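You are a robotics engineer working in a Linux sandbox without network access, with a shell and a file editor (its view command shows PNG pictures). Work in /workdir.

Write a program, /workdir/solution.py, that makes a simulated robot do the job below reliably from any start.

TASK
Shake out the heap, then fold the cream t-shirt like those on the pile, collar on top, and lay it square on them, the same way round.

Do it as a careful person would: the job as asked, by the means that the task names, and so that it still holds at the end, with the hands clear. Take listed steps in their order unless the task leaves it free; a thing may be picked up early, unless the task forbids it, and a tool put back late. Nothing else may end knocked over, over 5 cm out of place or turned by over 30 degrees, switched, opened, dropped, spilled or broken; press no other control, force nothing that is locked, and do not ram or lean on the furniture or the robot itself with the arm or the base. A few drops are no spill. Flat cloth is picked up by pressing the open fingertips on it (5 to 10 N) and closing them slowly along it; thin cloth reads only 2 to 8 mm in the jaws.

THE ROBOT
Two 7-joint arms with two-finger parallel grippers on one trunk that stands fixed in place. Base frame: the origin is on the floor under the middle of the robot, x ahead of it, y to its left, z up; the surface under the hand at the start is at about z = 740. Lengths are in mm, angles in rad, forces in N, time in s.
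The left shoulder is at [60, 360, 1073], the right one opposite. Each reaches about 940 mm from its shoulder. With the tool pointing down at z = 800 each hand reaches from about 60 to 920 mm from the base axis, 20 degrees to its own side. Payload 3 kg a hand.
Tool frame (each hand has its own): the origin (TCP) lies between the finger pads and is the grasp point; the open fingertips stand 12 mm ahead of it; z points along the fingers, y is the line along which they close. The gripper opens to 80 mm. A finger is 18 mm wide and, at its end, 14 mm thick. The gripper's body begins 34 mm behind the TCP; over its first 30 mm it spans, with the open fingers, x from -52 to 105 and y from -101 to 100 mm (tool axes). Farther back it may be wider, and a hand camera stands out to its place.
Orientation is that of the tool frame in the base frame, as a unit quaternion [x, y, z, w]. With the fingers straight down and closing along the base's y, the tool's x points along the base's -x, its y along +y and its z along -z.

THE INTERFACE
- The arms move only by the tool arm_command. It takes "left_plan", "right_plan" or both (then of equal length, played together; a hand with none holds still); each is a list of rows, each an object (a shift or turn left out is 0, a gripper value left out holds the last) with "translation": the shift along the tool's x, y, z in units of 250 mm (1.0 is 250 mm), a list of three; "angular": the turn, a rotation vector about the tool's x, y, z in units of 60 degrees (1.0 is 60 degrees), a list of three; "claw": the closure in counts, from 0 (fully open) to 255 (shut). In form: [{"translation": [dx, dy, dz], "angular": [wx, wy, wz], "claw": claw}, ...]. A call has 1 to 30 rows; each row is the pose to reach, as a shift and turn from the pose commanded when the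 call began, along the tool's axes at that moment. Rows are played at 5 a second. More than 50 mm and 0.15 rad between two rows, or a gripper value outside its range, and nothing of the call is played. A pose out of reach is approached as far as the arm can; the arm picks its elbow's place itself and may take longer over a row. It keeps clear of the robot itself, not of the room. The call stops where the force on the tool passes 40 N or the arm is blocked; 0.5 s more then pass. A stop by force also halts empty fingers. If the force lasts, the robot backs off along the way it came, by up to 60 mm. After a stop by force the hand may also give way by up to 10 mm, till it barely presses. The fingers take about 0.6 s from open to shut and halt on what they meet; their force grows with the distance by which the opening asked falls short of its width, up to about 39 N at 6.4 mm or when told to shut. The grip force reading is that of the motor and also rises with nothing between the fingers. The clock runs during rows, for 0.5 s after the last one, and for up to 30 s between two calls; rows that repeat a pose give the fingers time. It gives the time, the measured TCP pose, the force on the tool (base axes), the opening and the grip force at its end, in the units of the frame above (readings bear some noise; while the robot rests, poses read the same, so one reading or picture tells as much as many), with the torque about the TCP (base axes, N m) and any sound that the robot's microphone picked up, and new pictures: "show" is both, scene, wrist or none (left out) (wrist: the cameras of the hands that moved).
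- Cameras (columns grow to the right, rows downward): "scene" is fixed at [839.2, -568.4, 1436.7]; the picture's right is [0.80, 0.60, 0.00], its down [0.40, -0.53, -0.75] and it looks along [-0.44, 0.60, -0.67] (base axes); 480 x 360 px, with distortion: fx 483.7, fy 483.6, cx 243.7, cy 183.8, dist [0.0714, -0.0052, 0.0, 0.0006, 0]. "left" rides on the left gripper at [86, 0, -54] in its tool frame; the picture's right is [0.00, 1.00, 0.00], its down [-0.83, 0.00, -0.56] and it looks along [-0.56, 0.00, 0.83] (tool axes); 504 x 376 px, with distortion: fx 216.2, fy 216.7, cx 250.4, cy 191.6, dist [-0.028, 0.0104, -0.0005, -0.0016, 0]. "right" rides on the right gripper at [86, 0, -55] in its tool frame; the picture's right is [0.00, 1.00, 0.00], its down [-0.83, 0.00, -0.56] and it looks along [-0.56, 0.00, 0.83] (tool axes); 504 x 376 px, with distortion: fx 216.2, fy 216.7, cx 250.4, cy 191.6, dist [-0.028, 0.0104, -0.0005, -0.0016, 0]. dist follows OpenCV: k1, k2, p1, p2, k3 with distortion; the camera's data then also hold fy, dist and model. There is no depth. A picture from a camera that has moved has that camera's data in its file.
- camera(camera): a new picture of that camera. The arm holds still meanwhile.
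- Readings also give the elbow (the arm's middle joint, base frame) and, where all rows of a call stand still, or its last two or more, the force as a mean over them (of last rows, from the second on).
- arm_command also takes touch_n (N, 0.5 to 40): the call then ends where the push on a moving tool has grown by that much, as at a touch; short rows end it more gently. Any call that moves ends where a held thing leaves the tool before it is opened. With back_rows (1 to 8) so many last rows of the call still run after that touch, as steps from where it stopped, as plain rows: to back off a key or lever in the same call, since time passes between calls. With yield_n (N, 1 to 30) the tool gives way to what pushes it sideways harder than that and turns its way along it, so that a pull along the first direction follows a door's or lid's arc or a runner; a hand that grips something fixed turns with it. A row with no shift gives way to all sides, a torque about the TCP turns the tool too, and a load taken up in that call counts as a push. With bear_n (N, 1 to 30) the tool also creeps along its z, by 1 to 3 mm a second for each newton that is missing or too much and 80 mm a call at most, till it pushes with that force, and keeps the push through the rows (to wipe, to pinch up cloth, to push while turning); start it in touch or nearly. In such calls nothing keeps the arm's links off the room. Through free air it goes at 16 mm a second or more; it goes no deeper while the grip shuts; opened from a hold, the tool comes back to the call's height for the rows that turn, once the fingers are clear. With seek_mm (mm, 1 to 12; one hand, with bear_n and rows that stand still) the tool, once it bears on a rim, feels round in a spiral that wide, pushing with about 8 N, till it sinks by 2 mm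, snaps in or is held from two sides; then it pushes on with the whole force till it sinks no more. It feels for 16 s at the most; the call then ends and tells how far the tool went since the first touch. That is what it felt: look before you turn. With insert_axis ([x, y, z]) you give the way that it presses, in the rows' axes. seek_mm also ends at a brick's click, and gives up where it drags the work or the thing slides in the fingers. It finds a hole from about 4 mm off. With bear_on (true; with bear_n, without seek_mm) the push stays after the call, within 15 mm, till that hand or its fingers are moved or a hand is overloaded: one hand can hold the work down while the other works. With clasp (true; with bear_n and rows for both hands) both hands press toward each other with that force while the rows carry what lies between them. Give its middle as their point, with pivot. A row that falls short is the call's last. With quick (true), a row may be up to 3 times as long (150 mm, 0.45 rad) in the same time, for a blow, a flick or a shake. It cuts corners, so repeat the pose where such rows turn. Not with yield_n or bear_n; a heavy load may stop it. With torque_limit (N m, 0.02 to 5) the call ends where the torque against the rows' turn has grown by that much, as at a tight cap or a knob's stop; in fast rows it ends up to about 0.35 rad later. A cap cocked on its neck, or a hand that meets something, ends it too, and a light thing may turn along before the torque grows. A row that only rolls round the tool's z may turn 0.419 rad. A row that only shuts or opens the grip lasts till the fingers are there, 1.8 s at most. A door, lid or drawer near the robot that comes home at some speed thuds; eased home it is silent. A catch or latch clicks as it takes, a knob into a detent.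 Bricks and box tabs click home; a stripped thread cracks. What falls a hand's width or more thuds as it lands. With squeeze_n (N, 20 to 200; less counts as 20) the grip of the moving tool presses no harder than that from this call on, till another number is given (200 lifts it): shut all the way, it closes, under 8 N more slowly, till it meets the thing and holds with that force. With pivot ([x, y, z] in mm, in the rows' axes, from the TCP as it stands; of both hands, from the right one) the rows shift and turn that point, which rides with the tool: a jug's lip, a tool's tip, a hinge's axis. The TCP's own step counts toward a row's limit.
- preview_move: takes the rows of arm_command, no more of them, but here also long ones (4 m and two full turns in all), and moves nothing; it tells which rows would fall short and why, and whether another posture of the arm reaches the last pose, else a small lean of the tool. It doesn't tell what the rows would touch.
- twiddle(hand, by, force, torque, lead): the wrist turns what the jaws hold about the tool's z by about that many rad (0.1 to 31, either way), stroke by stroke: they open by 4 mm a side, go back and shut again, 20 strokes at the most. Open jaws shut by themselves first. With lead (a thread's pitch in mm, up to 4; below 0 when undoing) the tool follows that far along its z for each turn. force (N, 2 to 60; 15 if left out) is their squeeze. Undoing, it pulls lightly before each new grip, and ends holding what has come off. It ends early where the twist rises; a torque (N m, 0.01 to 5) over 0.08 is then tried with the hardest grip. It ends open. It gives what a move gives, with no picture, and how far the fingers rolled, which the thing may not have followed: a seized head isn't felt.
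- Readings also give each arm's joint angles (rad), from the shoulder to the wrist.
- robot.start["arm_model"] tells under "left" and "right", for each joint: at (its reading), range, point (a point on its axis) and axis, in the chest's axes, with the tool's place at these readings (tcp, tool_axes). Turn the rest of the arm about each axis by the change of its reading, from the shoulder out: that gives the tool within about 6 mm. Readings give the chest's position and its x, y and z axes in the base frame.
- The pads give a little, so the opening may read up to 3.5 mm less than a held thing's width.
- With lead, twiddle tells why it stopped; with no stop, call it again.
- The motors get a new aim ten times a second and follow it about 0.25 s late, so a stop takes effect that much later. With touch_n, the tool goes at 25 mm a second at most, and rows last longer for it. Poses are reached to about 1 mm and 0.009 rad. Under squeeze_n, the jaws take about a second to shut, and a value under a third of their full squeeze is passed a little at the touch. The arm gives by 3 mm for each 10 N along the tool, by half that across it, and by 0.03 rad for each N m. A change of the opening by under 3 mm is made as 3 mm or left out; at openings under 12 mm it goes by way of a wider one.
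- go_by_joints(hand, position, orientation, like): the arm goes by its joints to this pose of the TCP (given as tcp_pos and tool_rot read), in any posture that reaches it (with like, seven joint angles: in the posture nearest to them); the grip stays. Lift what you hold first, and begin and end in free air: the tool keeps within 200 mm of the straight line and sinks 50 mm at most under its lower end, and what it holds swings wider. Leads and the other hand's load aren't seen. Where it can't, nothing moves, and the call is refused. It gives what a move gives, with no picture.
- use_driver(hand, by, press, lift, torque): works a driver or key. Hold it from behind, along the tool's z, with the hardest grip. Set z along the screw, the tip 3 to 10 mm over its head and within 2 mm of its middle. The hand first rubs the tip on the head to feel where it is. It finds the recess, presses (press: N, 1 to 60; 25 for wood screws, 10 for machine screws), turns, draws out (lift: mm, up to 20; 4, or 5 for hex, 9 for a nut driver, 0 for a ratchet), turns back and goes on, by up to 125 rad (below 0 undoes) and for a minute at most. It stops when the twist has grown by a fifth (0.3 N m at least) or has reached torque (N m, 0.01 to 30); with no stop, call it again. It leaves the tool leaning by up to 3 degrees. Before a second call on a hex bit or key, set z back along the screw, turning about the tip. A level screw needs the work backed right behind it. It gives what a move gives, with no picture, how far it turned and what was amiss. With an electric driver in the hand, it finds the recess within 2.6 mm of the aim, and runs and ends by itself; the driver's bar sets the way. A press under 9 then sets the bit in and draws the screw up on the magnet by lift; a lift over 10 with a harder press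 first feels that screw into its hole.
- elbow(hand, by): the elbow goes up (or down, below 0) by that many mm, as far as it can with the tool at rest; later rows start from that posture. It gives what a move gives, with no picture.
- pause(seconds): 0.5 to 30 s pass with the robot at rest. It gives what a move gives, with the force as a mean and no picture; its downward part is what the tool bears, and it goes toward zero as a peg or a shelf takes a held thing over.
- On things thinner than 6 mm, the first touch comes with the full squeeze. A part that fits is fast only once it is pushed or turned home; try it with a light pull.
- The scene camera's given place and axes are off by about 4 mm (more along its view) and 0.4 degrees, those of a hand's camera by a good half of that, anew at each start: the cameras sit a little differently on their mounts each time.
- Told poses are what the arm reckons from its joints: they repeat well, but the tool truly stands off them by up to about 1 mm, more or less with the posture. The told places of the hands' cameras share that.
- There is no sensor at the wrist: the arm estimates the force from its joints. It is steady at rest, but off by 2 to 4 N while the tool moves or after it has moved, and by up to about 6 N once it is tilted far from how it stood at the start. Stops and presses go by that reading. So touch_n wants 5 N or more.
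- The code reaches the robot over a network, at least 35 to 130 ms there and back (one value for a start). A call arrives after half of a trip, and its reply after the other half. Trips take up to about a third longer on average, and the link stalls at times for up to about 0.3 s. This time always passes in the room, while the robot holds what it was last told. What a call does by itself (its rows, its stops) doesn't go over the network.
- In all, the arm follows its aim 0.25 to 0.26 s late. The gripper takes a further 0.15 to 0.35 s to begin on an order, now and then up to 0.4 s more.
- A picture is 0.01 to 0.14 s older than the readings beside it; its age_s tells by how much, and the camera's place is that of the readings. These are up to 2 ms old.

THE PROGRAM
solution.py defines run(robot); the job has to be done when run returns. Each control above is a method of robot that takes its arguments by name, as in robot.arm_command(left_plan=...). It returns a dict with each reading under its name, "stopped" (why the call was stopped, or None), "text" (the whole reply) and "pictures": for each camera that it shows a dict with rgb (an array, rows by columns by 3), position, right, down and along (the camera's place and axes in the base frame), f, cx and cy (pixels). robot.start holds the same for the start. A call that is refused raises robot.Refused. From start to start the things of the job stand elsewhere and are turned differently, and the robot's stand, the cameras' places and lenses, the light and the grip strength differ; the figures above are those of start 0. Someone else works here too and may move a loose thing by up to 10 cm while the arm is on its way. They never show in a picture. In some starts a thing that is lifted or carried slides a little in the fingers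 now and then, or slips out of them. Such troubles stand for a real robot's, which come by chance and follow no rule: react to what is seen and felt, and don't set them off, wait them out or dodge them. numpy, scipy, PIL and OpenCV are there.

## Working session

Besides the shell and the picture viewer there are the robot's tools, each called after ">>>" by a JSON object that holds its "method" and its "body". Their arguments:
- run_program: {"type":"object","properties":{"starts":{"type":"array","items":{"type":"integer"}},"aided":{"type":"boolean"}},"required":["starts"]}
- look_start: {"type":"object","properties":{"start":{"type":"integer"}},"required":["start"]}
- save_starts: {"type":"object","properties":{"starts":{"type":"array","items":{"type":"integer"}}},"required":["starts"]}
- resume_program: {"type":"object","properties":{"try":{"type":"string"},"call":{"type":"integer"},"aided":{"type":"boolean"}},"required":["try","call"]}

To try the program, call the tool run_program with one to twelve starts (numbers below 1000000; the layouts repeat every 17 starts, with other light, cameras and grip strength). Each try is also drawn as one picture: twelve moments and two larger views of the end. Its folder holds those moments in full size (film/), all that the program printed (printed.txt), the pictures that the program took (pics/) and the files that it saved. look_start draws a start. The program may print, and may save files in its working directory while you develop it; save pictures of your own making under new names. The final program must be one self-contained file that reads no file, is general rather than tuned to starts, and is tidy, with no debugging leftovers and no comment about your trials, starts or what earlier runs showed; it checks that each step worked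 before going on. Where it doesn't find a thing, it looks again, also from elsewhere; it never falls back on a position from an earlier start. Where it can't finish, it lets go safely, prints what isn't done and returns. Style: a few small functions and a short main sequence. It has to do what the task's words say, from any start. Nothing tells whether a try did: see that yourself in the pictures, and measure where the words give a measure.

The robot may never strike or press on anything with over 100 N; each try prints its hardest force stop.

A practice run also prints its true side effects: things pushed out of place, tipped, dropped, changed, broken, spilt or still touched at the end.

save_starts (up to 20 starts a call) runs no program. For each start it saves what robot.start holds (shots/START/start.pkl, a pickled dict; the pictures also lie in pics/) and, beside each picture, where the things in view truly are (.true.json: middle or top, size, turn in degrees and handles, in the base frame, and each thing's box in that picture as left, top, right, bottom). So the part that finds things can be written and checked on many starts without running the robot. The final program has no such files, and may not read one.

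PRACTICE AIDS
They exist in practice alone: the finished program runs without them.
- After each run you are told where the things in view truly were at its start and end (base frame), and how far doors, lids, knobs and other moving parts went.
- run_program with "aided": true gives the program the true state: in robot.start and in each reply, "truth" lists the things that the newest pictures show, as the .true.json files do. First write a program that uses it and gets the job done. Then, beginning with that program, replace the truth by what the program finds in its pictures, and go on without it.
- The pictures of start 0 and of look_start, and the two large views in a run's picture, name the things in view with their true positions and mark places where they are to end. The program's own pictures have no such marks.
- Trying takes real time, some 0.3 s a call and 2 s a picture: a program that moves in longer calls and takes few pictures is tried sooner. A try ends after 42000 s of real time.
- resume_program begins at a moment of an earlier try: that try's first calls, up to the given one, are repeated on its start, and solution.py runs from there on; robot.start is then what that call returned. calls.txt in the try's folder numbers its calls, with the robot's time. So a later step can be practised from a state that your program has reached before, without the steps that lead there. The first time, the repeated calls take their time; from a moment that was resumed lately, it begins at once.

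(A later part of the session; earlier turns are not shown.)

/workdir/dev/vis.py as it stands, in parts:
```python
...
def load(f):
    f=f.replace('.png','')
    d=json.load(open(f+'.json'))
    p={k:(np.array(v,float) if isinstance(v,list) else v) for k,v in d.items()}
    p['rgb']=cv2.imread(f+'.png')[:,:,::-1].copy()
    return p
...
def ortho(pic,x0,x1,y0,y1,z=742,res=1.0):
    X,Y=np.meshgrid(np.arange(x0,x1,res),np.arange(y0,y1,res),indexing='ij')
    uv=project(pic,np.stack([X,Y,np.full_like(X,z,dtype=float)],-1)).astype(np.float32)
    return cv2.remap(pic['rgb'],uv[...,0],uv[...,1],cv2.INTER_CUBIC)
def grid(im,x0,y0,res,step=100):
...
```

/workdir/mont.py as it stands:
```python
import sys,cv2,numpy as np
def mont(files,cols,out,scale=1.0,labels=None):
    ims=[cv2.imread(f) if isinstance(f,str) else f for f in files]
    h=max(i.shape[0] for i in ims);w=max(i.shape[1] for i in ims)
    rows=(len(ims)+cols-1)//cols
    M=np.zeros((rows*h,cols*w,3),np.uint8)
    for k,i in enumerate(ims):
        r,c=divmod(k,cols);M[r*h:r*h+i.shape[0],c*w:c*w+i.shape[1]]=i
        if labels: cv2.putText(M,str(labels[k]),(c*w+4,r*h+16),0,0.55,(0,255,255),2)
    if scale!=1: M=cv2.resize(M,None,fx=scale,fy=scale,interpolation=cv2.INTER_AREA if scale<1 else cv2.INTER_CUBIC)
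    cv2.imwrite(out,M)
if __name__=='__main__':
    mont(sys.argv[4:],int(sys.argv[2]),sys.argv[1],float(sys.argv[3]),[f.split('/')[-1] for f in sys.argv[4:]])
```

```bash
cd /workdir/runs; cat 005_start6/log.txt | cut -c1-260
```

```text
TRUTH [[547.0, 146.0, 775.0], [537.0, 169.0, 741.0], [578.0, 231.0, 741.0], [600.0, 74.0, 751.0]] [635.0, 186.0, 742.0] [572.0, 191.0, 773.0] 0.17 832.0
[3.3s real 5.1] {'left': ([329.0, 692.0, 1200.0], 80.0, 0.1, [0.0, -0.4, 0.6]), 'right': ([603.0, 84.0, 830.0], 59.0, 0.0, [-0.2, -0.2, 0.6])} None []
[4.7s real 16.6] {'right': ([602.0, 82.0, 753.0], 58.8, 0.0, [-1.5, 0.0, 1.9])} stopped in row 2 (right hand): the force on the tool passed its limit at 40 N (the readings are from after the stop); the commanded pose is now the measured one []
[6.1s real 38.3] {'right': ([602.0, 82.0, 753.0], 3.7, 26.1, [-0.6, 0.1, 0.9])} None []
[9.5s real 111.6] {'right': ([529.0, 287.0, 1241.0], 3.7, 25.4, [0.6, -0.9, -0.9])} None ['right hand out of reach, approached as far as the arm can: row 13 (row 13: the arm is stretched; short by 10.0 mm and 0.017 rad)']
[10.3s real 20.2] {'right': ([529.0, 287.0, 1242.0], 3.7, 25.5, [-0.2, -1.9, -0.1])} None ['right hand out of reach, approached as far as the arm can: row 1 (row 1: the arm is stretched; short by 38.0 mm and 0.0 rad)']
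[15.8s real 141.2] {'left': ([564.0, 373.0, 1130.0], 80.0, 0.0, [-1.2, -2.5, 0.3])} None []
pic left
TRUTH [[507.0, 320.0, 879.0], [443.0, 359.0, 742.0], [594.0, 298.0, 772.0], [529.0, 280.0, 1236.0]] [516.0, 259.0, 1017.0] [526.0, 309.0, 971.0] 0.12 1261.0
pic scene
[19.6s real 117.0] {'left': ([454.0, 348.0, 756.0], 60.0, 0.2, [-2.1, 1.0, 0.2])} None []
[22.4s real 81.9] {'left': ([455.0, 348.0, 753.0], 0.0, 20.5, [-0.4, 4.8, 6.5])} None []
[25.7s real 82.4] {'left': ([616.0, 531.0, 1076.0], 0.0, 20.4, [0.2, -0.1, 0.0]), 'right': ([615.0, 92.0, 1080.0], 3.7, 26.3, [-3.5, 0.6, -0.1])} None []
[28.7s real 89.5] {'left': ([615.0, 571.0, 1081.0], 0.0, 20.7, [-1.7, 0.4, 0.6]), 'right': ([615.0, 53.0, 1080.0], 3.7, 25.4, [-1.5, -0.2, 1.1])} None []
pic scene
TRUTH [[592.0, 187.0, 745.0], [399.0, 280.0, 750.0], [596.0, 292.0, 741.0], [615.0, 46.0, 1074.0]] [609.0, 69.0, 845.0] [577.0, 169.0, 845.0] 0.23 1099.0
[32.1s real 104.0] {'left': ([397.0, 568.0, 774.0], 0.0, 20.6, [-0.5, -0.9, 0.5]), 'right': ([395.0, 56.0, 776.0], 3.7, 26.0, [-0.3, -0.8, 0.7])} None []
[34.2s real 62.7] {'left': ([396.0, 567.0, 774.0], 60.4, 0.1, [-0.9, -1.1, 0.6])} None []
[35.4s real 33.1] {'left': ([395.0, 567.0, 894.0], 60.4, 0.0, [-1.0, -0.1, 0.2])} None []
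[38.4s real 82.2] {'left': ([594.0, 352.0, 1130.0], 78.4, 0.1, [0.4, 0.3, -1.0])} None []
pic left
TRUTH [[590.0, 184.0, 745.0], [398.0, 282.0, 749.0], [602.0, 290.0, 741.0], [395.0, 48.0, 771.0]] [609.0, 48.0, 748.0] [536.0, 154.0, 759.0] 0.33 798.0
pic scene
[43.0s real 134.2] {'left': ([597.0, 277.0, 759.0], 59.4, 0.2, [-2.6, 1.6, 1.1])} None []
[50.8s real 291.2] {'left': ([598.0, 276.0, 758.0], 6.2, 10.9, [-0.7, 0.0, 5.8])} None []
[52.9s real 65.7] {'left': ([598.0, 276.0, 904.0], 5.2, 25.9, [-1.1, -0.6, 0.7]), 'right': ([395.0, 57.0, 924.0], 3.6, 25.7, [-0.5, 0.5, -0.4])} None []
[55.3s real 100.7] {'left': ([614.0, 516.0, 1241.0], 5.1, 26.0, [-2.0, -1.2, -0.3]), 'right': ([615.0, 106.0, 1241.0], 3.6, 25.8, [-0.3, 0.3, -2.4])} None []
[57.9s real 94.7] {'left': ([616.0, 557.0, 1240.0], 5.1, 25.7, [-2.1, -5.0, 1.0]), 'right': ([614.0, 68.0, 1239.0], 3.6, 26.1, [-0.1, 3.4, -0.7])} stopped in row 6 (right hand): the force on the tool changed by as much as was asked; the commanded pose now lies
pic scene
TRUTH [[607.0, 204.0, 912.0], [601.0, 528.0, 944.0], [616.0, 570.0, 1226.0], [613.0, 61.0, 1234.0]] [611.0, 306.0, 1152.0] [605.0, 340.0, 1146.0] 0.14 1258.0
pic left
pic right
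[62.2s real 158.3] {'left': ([345.0, 553.0, 762.0], 5.1, 26.1, [-0.7, -3.3, 1.7]), 'right': ([344.0, 71.0, 763.0], 3.6, 26.2, [-0.1, 2.3, -0.3])} None []
pic scene
TRUTH [[635.0, 203.0, 742.0], [600.0, 534.0, 742.0], [344.0, 569.0, 750.0], [343.0, 63.0, 759.0]] [412.0, 307.0, 746.0] [414.0, 341.0, 750.0] 0.61 782.0
[63.9s real 50.3] {'left': ([345.0, 555.0, 762.0], 48.9, 0.1, [-0.9, -0.4, -0.1]), 'right': ([344.0, 71.0, 762.0], 48.7, 0.0, [-0.8, -1.9, -0.8])} None []
[65.1s real 22.9] {'left': ([345.0, 553.0, 881.0], 48.9, 0.1, [0.0, -0.5, -1.0]), 'right': ([344.0, 71.0, 882.0], 48.7, 0.0, [-2.0, 0.9, 1.1])} None []
[68.2s real 7.2] {'left': ([566.0, 452.0, 1128.0], 77.9, 0.1, [-0.9, -1.3, 0.1]), 'right': ([555.0, 142.0, 1115.0], 77.7, 0.0, [-3.1, -1.5, 0.7])} None ['right hand out of reach, approached as far as the arm can: row 11 (row 11: the arm is stretched; short by 
pic left
TRUTH [[615.0, 196.0, 742.0], [612.0, 533.0, 742.0], [350.0, 580.0, 746.0], [345.0, 131.0, 742.0]] [415.0, 342.0, 749.0] [413.0, 370.0, 749.0] 0.6 783.0
pic right
pic scene
```

```bash
cd /workdir; cat > dev/tops.py <<'E'
import sys,glob; sys.path.insert(0,'/workdir/dev'); sys.path.insert(0,'/workdir')
from vis import *
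from mont import mont
def topview(f,x0=200,x1=850,y0=-100,y1=650,res=1.5):
    p=load(f); im=ortho(p,x0,x1,y0,y1,745,res)
    im=np.clip(im*(200/max(1,np.percentile(im,97))),0,255).astype(np.uint8)
    return grid(im,x0,y0,res)[:,:,::-1].copy()
E
python3 -c "
import sys; sys.path.insert(0,'dev')
from tops import *
ims=[];L=[]
for s in (6,9,11,14):
    fs=sorted(glob.glob(f'runs/005_start{s}/pics/*left.png')+glob.glob(f'runs/005_start{s}/pics/*right.png'))[2:]
    for f in (fs[0],fs[1],fs[4]): ims.append(topview(f)); L.append(f'{s} '+f[-13:])
mont(ims,3,'/tmp/a.png',1,L)
"; for s in 9 11 14 13; do echo $s; grep -v "^pic" runs/005_start$s/log.txt | cut -c1-230 | head -20; done
```

```text
9
TRUTH [[482.0, 85.0, 775.0], [472.0, 108.0, 741.0], [514.0, 170.0, 741.0], [533.0, 13.0, 751.0]] [570.0, 124.0, 742.0] [507.0, 130.0, 773.0] 0.18 831.0
[3.3s real 5.0] {'left': ([331.0, 642.0, 1200.0], 80.0, 0.1, [-0.4, 0.2, 0.3]), 'right': ([536.0, 23.0, 830.0], 60.0, 0.2, [-0.1, -0.8, -0.4])} None []
[4.2s real 10.1] {'right': ([536.0, 22.0, 752.0], 60.0, 0.1, [1.7, 0.6, 3.0])} None []
[6.1s real 53.5] {'right': ([537.0, 23.0, 752.0], 3.9, 21.6, [2.0, 0.8, 1.2])} None []
[9.8s real 123.8] {'right': ([455.0, 302.0, 1320.0], 3.9, 22.4, [1.3, -0.9, 1.1])} None []
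[10.9s real 29.7] {'right': ([454.0, 346.0, 1284.0], 3.9, 22.4, [1.0, -0.3, 0.6])} None ['right hand out of reach, approached as far as the arm can: row 2 (row 2: the arm is stretched; short by 20.0 mm and 0.0 rad)']
[15.8s real 150.9] {'left': ([476.0, 392.0, 1147.0], 80.0, 0.1, [-1.6, 3.1, 0.7])} None ['left hand out of reach, approached as far as the arm can: row 7 (row 7: the arm would meet the other arm; short by 35.0 mm and 0.0 rad)']
TRUTH [[425.0, 463.0, 933.0], [459.0, 292.0, 770.0], [375.0, 365.0, 816.0], [451.0, 346.0, 1294.0]] [456.0, 288.0, 1067.0] [434.0, 370.0, 1018.0] 0.12 1305.0
[20.8s real 176.4] {'left': ([458.0, 306.0, 821.0], 60.0, 0.0, [-1.2, 0.7, 3.2])} None ['left hand out of reach, approached as far as the arm can: row 13 (row 13: the arm would meet the other arm; short by 28.0 mm and 0.0 rad)']
[23.6s real 89.8] {'left': ([457.0, 306.0, 818.0], 0.0, 17.1, [0.3, 1.7, 2.5])} None []
[25.0s real 63.4] {'left': ([469.0, 326.0, 847.0], 0.0, 17.3, [-2.7, 1.9, 2.2]), 'right': ([470.0, 302.0, 1254.0], 3.9, 22.5, [2.1, -0.8, -0.7])} None ['left hand out of reach, approached as far as the arm can: row 3 (row 3: joint
[37.6s real 370.9] {'left': ([548.0, 491.0, 1040.0], 0.0, 17.7, [0.1, -0.5, 1.6]), 'right': ([550.0, 52.0, 1109.0], 3.9, 22.3, [0.0, 0.0, 1.3])} None []
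[40.5s real 80.1] {'left': ([566.0, 522.0, 1079.0], 0.0, 17.4, [-0.6, 0.5, 1.2]), 'right': ([565.0, 2.0, 1080.0], 3.9, 22.1, [1.1, 0.2, 0.8])} None []
TRUTH [[488.0, 115.0, 755.0], [614.0, 245.0, 742.0], [522.0, 70.0, 741.0], [563.0, 1.0, 1091.0]] [608.0, -39.0, 862.0] [557.0, 51.0, 842.0] 0.2 1100.0
[46.2s real 158.0] {'left': ([476.0, 520.0, 905.0], 0.0, 17.3, [-0.5, 0.6, 3.3]), 'right': ([473.0, 6.0, 901.0], 3.9, 21.6, [1.0, -1.1, 0.7])} None ['left hand out of reach, approached as far as the arm can: row 12 (row 12: joint 
[47.6s real 50.0] {'left': ([476.0, 520.0, 905.0], 60.3, 0.1, [0.4, 0.4, 1.7])} None []
[48.7s real 37.2] {'left': ([476.0, 520.0, 1026.0], 60.3, 0.0, [0.0, 2.0, 1.6])} None []
[49.6s real 27.3] {'left': ([476.0, 517.0, 1028.0], 60.3, 0.0, [-1.3, 2.1, 2.0])} None ['left hand out of reach, approached as far as the arm can: row 1 (row 1: joint 2, 7 at its end (1 is at the shoulder); short by 8.0 mm and 0.0
TRUTH [[492.0, 115.0, 757.0], [614.0, 245.0, 742.0], [522.0, 70.0, 741.0], [472.0, 7.0, 912.0]] [618.0, -22.0, 763.0] [546.0, 50.0, 784.0] 0.22 923.0
[51.0s real 30.6] {'left': ([476.0, 516.0, 1028.0], 78.2, 0.0, [-1.4, 1.8, 0.7])} None ['left hand out of reach, approached as far as the arm can: row 1 (row 1: joint 2, 7 at its end (1 is at the shoulder); short by 33.0 mm and 0.
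11
TRUTH [[523.0, 23.0, 775.0], [518.0, 48.0, 741.0], [572.0, 100.0, 741.0], [558.0, -58.0, 751.0]] [617.0, 43.0, 742.0] [557.0, 62.0, 773.0] 0.18 832.0
[3.0s real 4.6] {'left': ([330.0, 591.0, 1200.0], 80.0, 0.0, [0.4, 1.0, -1.4]), 'right': ([563.0, -50.0, 830.0], 58.9, 0.0, [-0.1, -0.3, 0.6])} None []
[3.9s real 10.1] {'right': ([563.0, -49.0, 753.0], 58.9, 0.0, [0.5, -0.5, 1.5])} None []
[5.7s real 48.3] {'right': ([562.0, -50.0, 752.0], 4.3, 23.0, [1.4, -0.2, 1.3])} None []
[9.5s real 125.1] {'right': ([455.0, 254.0, 1319.0], 4.3, 23.0, [1.5, -0.1, 1.3])} None []
[13.4s real 115.0] {'right': ([455.0, -38.0, 790.0], 4.3, 23.6, [-0.1, -0.2, 0.9])} None []
[15.6s real 73.4] {'left': ([515.0, 272.0, 1130.0], 80.0, 0.1, [1.0, 1.6, -0.7])} None []
TRUTH [[456.0, 181.0, 742.0], [416.0, 379.0, 742.0], [501.0, 404.0, 747.0], [455.0, -52.0, 790.0]] [519.0, 164.0, 742.0] [455.0, 223.0, 760.0] 0.42 813.0
[19.0s real 99.5] {'left': ([418.0, 364.0, 758.0], 60.0, 0.0, [1.7, 1.8, 9.8])} None []
[27.1s real 325.1] {'left': ([418.0, 364.0, 758.0], 7.8, 11.0, [0.9, 0.3, 5.9])} None []
[29.3s real 73.9] {'left': ([567.0, 432.0, 1077.0], 7.5, 10.6, [2.3, -2.3, -0.3]), 'right': ([565.0, -8.0, 1080.0], 4.3, 23.0, [0.0, 0.8, -0.5])} None []
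[31.1s real 54.9] {'left': ([566.0, 451.0, 1078.0], 7.2, 10.1, [1.2, -2.6, 0.5]), 'right': ([564.0, -28.0, 1078.0], 4.1, 22.9, [-0.1, 3.1, 0.3])} stopped in row 4 (right hand): the force on the tool changed by as much as was asked
TRUTH [[552.0, 313.0, 904.0], [568.0, 501.0, 996.0], [584.0, 376.0, 793.0], [564.0, -41.0, 1077.0]] [565.0, 122.0, 890.0] [567.0, 264.0, 995.0] 0.16 1097.0
[33.8s real 79.1] {'left': ([345.0, 448.0, 775.0], 7.2, 9.6, [1.3, -3.3, 0.3]), 'right': ([346.0, -23.0, 775.0], 4.1, 23.5, [1.1, 2.9, 1.3])} None []
[35.4s real 43.9] {'right': ([347.0, -23.0, 776.0], 59.7, 0.1, [0.3, -0.6, 1.2])} None []
[36.6s real 35.6] {'right': ([347.0, -22.0, 896.0], 59.7, 0.1, [1.6, 0.1, 0.5])} None []
[40.0s real 82.6] {'right': ([535.0, 160.0, 1116.0], 78.9, 0.2, [1.4, -0.5, 0.2])} None ['right hand out of reach, approached as far as the arm can: row 12 (row 12: the arm is stretched; short by 21.0 mm and 0.087 rad)']
TRUTH [[491.0, 332.0, 741.0], [380.0, 501.0, 742.0], [605.0, 392.0, 746.0], [258.0, 99.0, 745.0]] [522.0, 139.0, 742.0] [414.0, 293.0, 749.0] 0.58 788.0
[44.4s real 112.6] {'right': ([556.0, 254.0, 995.0], 69.9, 0.0, [1.1, -1.2, 0.5])} None ['right hand out of reach, approached as far as the arm can: row 9 (row 9: the arm is stretched; short by 20.0 mm and 0.14 rad)']
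[47.9s real 104.9] {'right': ([555.0, 255.0, 987.0], 0.0, 17.9, [0.6, 0.0, 2.0])} None []
14
TRUTH [[536.0, 53.0, 775.0], [520.0, 71.0, 741.0], [541.0, 143.0, 741.0], [607.0, -1.0, 751.0]] [608.0, 117.0, 742.0] [547.0, 103.0, 773.0] 0.17 832.0
[3.0s real 6.9] {'left': ([329.0, 592.0, 1200.0], 79.9, 0.0, [0.1, 1.4, 3.9]), 'right': ([607.0, 9.0, 830.0], 60.0, 0.2, [-0.7, 0.8, 0.7])} None []
[4.2s real 19.4] {'right': ([606.0, 8.0, 753.0], 60.0, 0.1, [-1.0, 0.9, 5.1])} stopped in row 2 (right hand): the force on the tool passed its limit at 40 N (the readings are from after the stop); the commanded pose is now the mea
[6.7s real 73.0] {'right': ([607.0, 8.0, 753.0], 4.1, 16.2, [0.0, 1.5, 1.9])} None []
[10.2s real 104.6] {'right': ([455.0, 252.0, 1321.0], 4.1, 16.0, [1.1, 1.6, 0.2])} None []
[14.4s real 126.4] {'right': ([455.0, -37.0, 789.0], 4.1, 16.0, [-0.4, -0.3, 1.2])} None []
[16.7s real 75.7] {'left': ([514.0, 271.0, 1130.0], 79.9, 0.1, [-1.5, 0.0, 3.0])} None []
TRUTH [[459.0, 222.0, 742.0], [417.0, 377.0, 742.0], [521.0, 397.0, 741.0], [455.0, -48.0, 793.0]] [525.0, 152.0, 744.0] [449.0, 232.0, 759.0] 0.4 809.0
[19.9s real 95.2] {'left': ([420.0, 364.0, 758.0], 60.0, 0.1, [-1.4, 0.4, 11.8])} None []
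[23.3s real 118.4] {'left': ([420.0, 364.0, 759.0], 6.7, 27.2, [0.9, -0.3, 8.3])} None []
[25.6s real 100.1] {'left': ([565.0, 433.0, 1078.0], 6.7, 26.9, [-2.7, -1.2, 1.9]), 'right': ([565.0, -8.0, 1080.0], 4.1, 15.8, [0.3, 0.6, 2.0])} None []
[27.2s real 54.7] {'left': ([565.0, 446.0, 1079.0], 6.7, 27.4, [0.4, -1.4, 2.6]), 'right': ([566.0, -22.0, 1080.0], 4.1, 15.6, [-1.1, 2.6, 0.1])} stopped in row 3 (right hand): the force on the tool changed by as much as was asked
TRUTH [[563.0, 331.0, 936.0], [565.0, 463.0, 1060.0], [563.0, 466.0, 927.0], [566.0, -35.0, 1082.0]] [574.0, 187.0, 927.0] [564.0, 287.0, 1030.0] 0.18 1098.0
[29.8s real 84.5] {'left': ([345.0, 443.0, 775.0], 6.7, 26.7, [2.0, -4.4, 5.6]), 'right': ([343.0, -18.0, 776.0], 4.1, 15.8, [-1.0, 2.2, 0.5])} None []
[31.4s real 48.1] {'left': ([345.0, 444.0, 774.0], 60.2, 0.1, [0.4, 0.1, 3.3])} None []
[33.3s real 52.1] {'left': ([346.0, 444.0, 895.0], 60.2, 0.1, [-2.3, 0.9, 2.4])} None []
[37.0s real 108.7] {'left': ([546.0, 253.0, 1130.0], 78.2, 0.1, [-0.8, -0.6, -0.1])} None []
TRUTH [[462.0, 329.0, 745.0], [343.0, 438.0, 759.0], [472.0, 460.0, 743.0], [344.0, -30.0, 780.0]] [481.0, 181.0, 742.0] [378.0, 274.0, 755.0] 0.4 794.0
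[41.7s real 135.6] {'left': ([450.0, 319.0, 758.0], 60.2, 0.1, [-1.6, 0.5, 3.1])} None []
[50.2s real 304.9] {'left': ([450.0, 319.0, 756.0], 7.4, 19.7, [0.6, 1.7, 5.5])} None []
13
TRUTH [[535.0, 96.0, 775.0], [524.0, 118.0, 741.0], [564.0, 181.0, 741.0], [588.0, 25.0, 751.0]] [622.0, 137.0, 742.0] [559.0, 141.0, 773.0] 0.18 832.0
[2.6s real 4.0] {'left': ([330.0, 592.0, 1200.0], 79.9, 0.1, [1.2, -0.5, 1.3]), 'right': ([591.0, 34.0, 830.0], 59.9, 0.1, [-0.4, -1.8, 1.2])} None []
[3.6s real 9.3] {'right': ([591.0, 35.0, 753.0], 59.9, 0.1, [0.0, -0.8, 1.7])} None []
[5.2s real 39.4] {'right': ([591.0, 35.0, 752.0], 3.8, 39.9, [-0.1, -0.8, 1.5])} None []
[8.8s real 107.4] {'right': ([455.0, 254.0, 1319.0], 3.6, 39.9, [-0.7, -1.5, -0.1])} None []
[13.0s real 108.1] {'right': ([454.0, -39.0, 790.0], 3.6, 40.5, [0.7, -1.6, 1.1])} None []
[15.9s real 94.5] {'left': ([515.0, 273.0, 1130.0], 79.9, 0.0, [1.4, -1.1, 0.8])} None []
TRUTH [[445.0, 182.0, 741.0], [378.0, 367.0, 742.0], [504.0, 399.0, 741.0], [455.0, -54.0, 793.0]] [520.0, 147.0, 743.0] [430.0, 221.0, 760.0] 0.43 812.0
[19.7s real 109.2] {'left': ([380.0, 353.0, 759.0], 59.0, 0.2, [0.9, 0.8, 10.3])} None []
[27.8s real 299.3] {'left': ([379.0, 353.0, 761.0], 8.3, 16.7, [0.2, -0.4, 6.2])} None []
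[29.9s real 78.2] {'left': ([566.0, 433.0, 1078.0], 7.9, 14.8, [-0.5, -1.6, -0.1]), 'right': ([564.0, -7.0, 1080.0], 3.6, 40.1, [-1.7, 0.6, -0.4])} None []
[31.9s real 58.0] {'left': ([566.0, 452.0, 1079.0], 7.7, 14.9, [-0.3, -5.4, 0.4]), 'right': ([565.0, -29.0, 1080.0], 3.6, 40.2, [-1.4, 6.0, -1.3])} stopped in row 4 (right hand): the force on the tool changed by as much as was ask
TRUTH [[560.0, 323.0, 911.0], [568.0, 451.0, 981.0], [587.0, 402.0, 822.0], [565.0, -45.0, 1079.0]] [571.0, 152.0, 915.0] [569.0, 273.0, 1011.0] 0.15 1100.0
[34.6s real 75.8] {'left': ([344.0, 451.0, 776.0], 7.7, 15.5, [0.4, -5.7, 1.1]), 'right': ([346.0, -26.0, 776.0], 3.6, 40.2, [-1.1, 3.5, 0.3])} None []
[36.5s real 51.6] {'right': ([346.0, -26.0, 776.0], 60.5, 0.1, [-0.5, -1.1, 0.3])} None []
[37.7s real 30.1] {'right': ([345.0, -27.0, 895.0], 60.5, 0.1, [-0.2, -1.2, -0.6])} None []
[41.0s real 88.7] {'right': ([532.0, 162.0, 1116.0], 79.7, 0.1, [-0.1, -1.2, 1.5])} None ['right hand out of reach, approached as far as the arm can: row 12 (row 12: the arm is stretched; short by 22.0 mm and 0.087 rad)']
TRUTH [[478.0, 354.0, 742.0], [410.0, 463.0, 742.0], [592.0, 419.0, 748.0], [234.0, 268.0, 743.0]] [462.0, 173.0, 742.0] [391.0, 335.0, 753.0] 0.46 792.0
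[45.2s real 109.0] {'right': ([492.0, 267.0, 957.0], 68.8, 0.0, [-0.9, -2.1, 0.8])} None ['right hand out of reach, approached as far as the arm can: row 12 (row 12: joint 7 at its end (1 is at the shoulder); short by 6.0 mm and 0
[48.8s real 105.6] {'right': ([491.0, 270.0, 942.0], 0.0, 31.0, [-1.3, -0.7, 1.9])} None []
```

View /tmp/a.png

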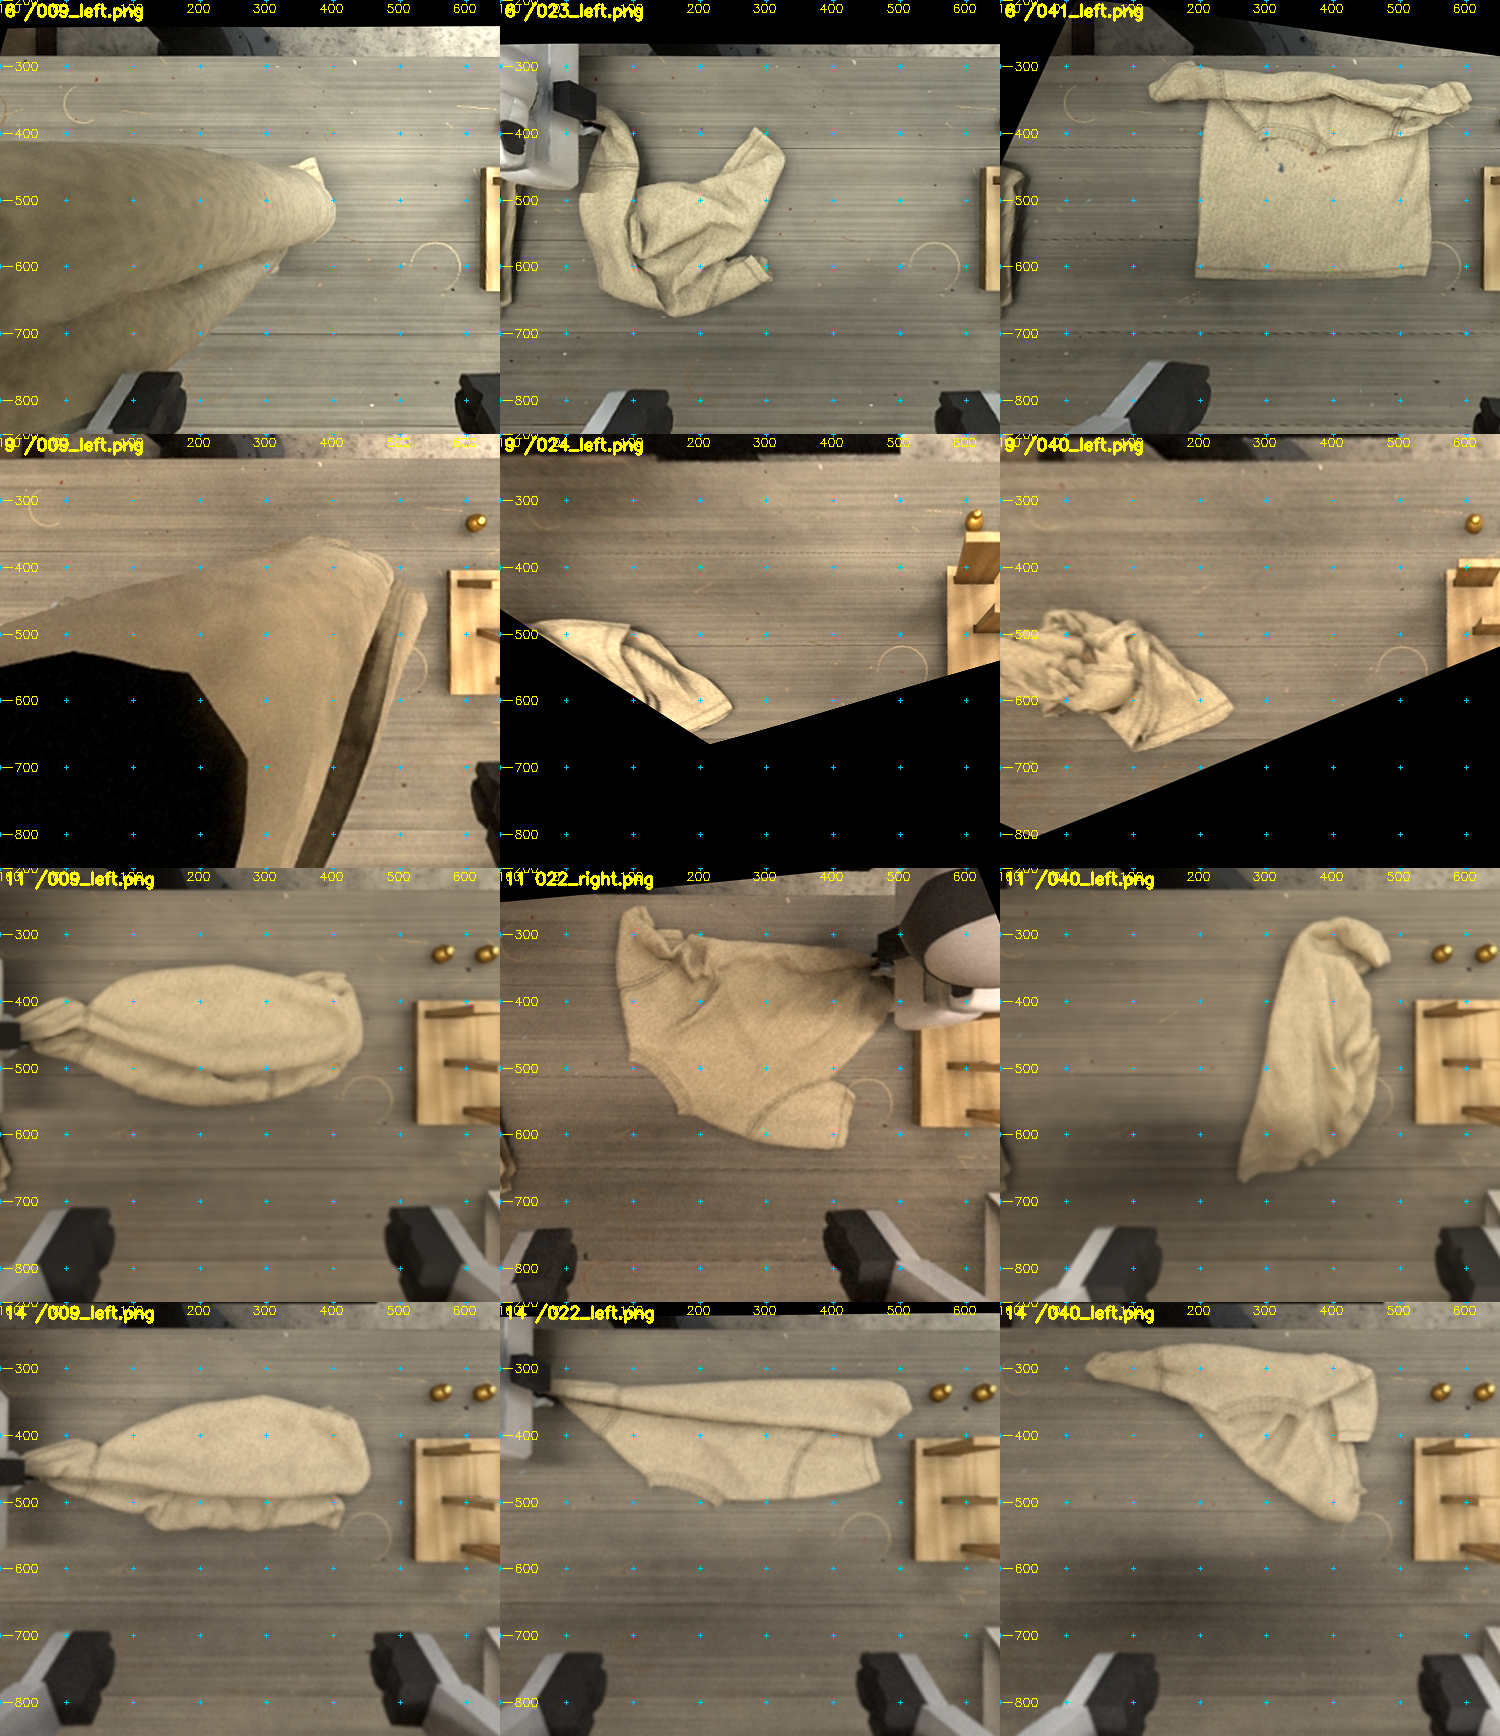

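```bash
cd /workdir; python3 -c "
import sys; sys.path.insert(0,'dev')
from tops import *
a=topview('runs/005_start6/pics/041_left.png',260,660,100,640,0.7)
b=topview('runs/005_start11/pics/022_right.png',240,660,40,560,0.7)
mont([a,b],2,'/tmp/a.png')
"
```

```text
(no output)
```

View /tmp/a.png

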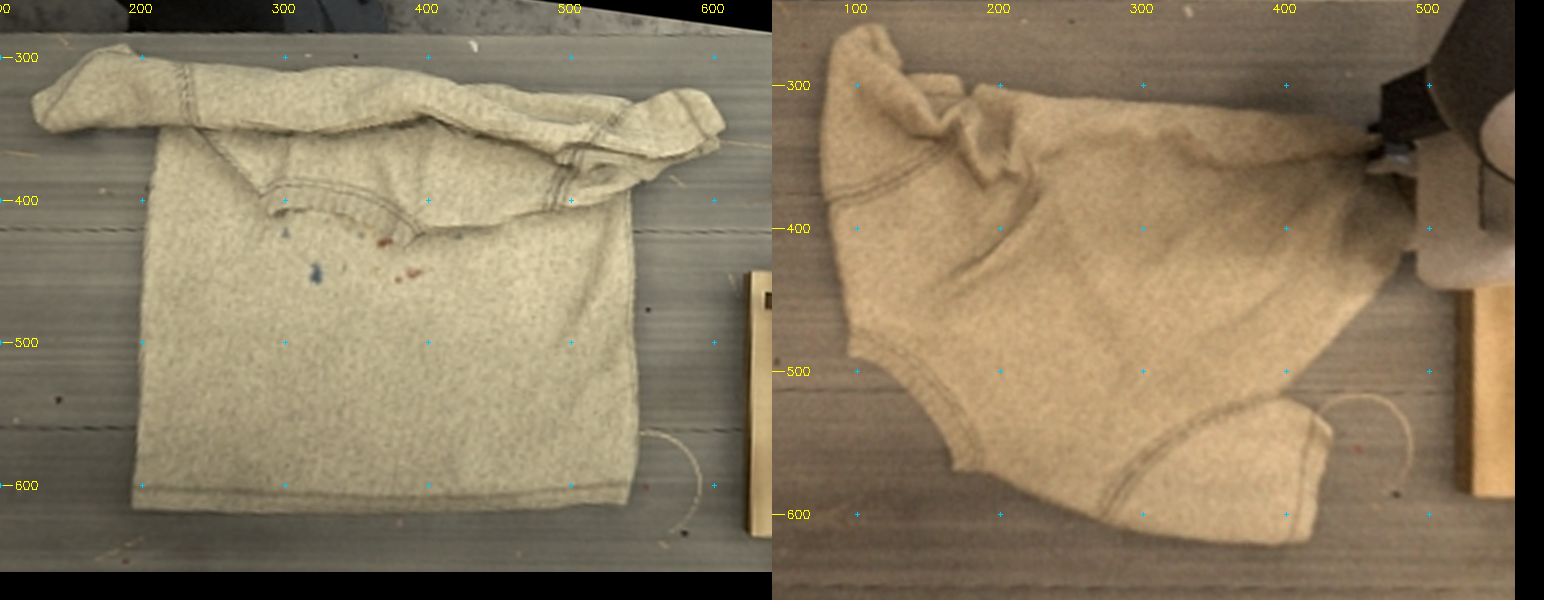

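>>> {"method": "save_starts", "body": {"starts": [18,35,52,69,86,33,50,67,84,101]}}

```text
shots/18: start.pkl, pics/000_scene.true.json, pics/000_right.true.json, pics/000_left.true.json
shots/35: start.pkl, pics/000_scene.true.json, pics/000_right.true.json, pics/000_left.true.json
shots/52: start.pkl, pics/000_scene.true.json, pics/000_right.true.json, pics/000_left.true.json
shots/69: start.pkl, pics/000_scene.true.json, pics/000_right.true.json, pics/000_left.true.json
shots/86: start.pkl, pics/000_scene.true.json, pics/000_right.true.json, pics/000_left.true.json
shots/33: start.pkl, pics/000_scene.true.json, pics/000_right.true.json, pics/000_left.true.json
shots/50: start.pkl, pics/000_scene.true.json, pics/000_right.true.json, pics/000_left.true.json
shots/67: start.pkl, pics/000_scene.true.json, pics/000_right.true.json, pics/000_left.true.json
shots/84: start.pkl, pics/000_scene.true.json, pics/000_right.true.json, pics/000_left.true.json
shots/101: start.pkl, pics/000_scene.true.json, pics/000_right.true.json, pics/000_left.true.json
```

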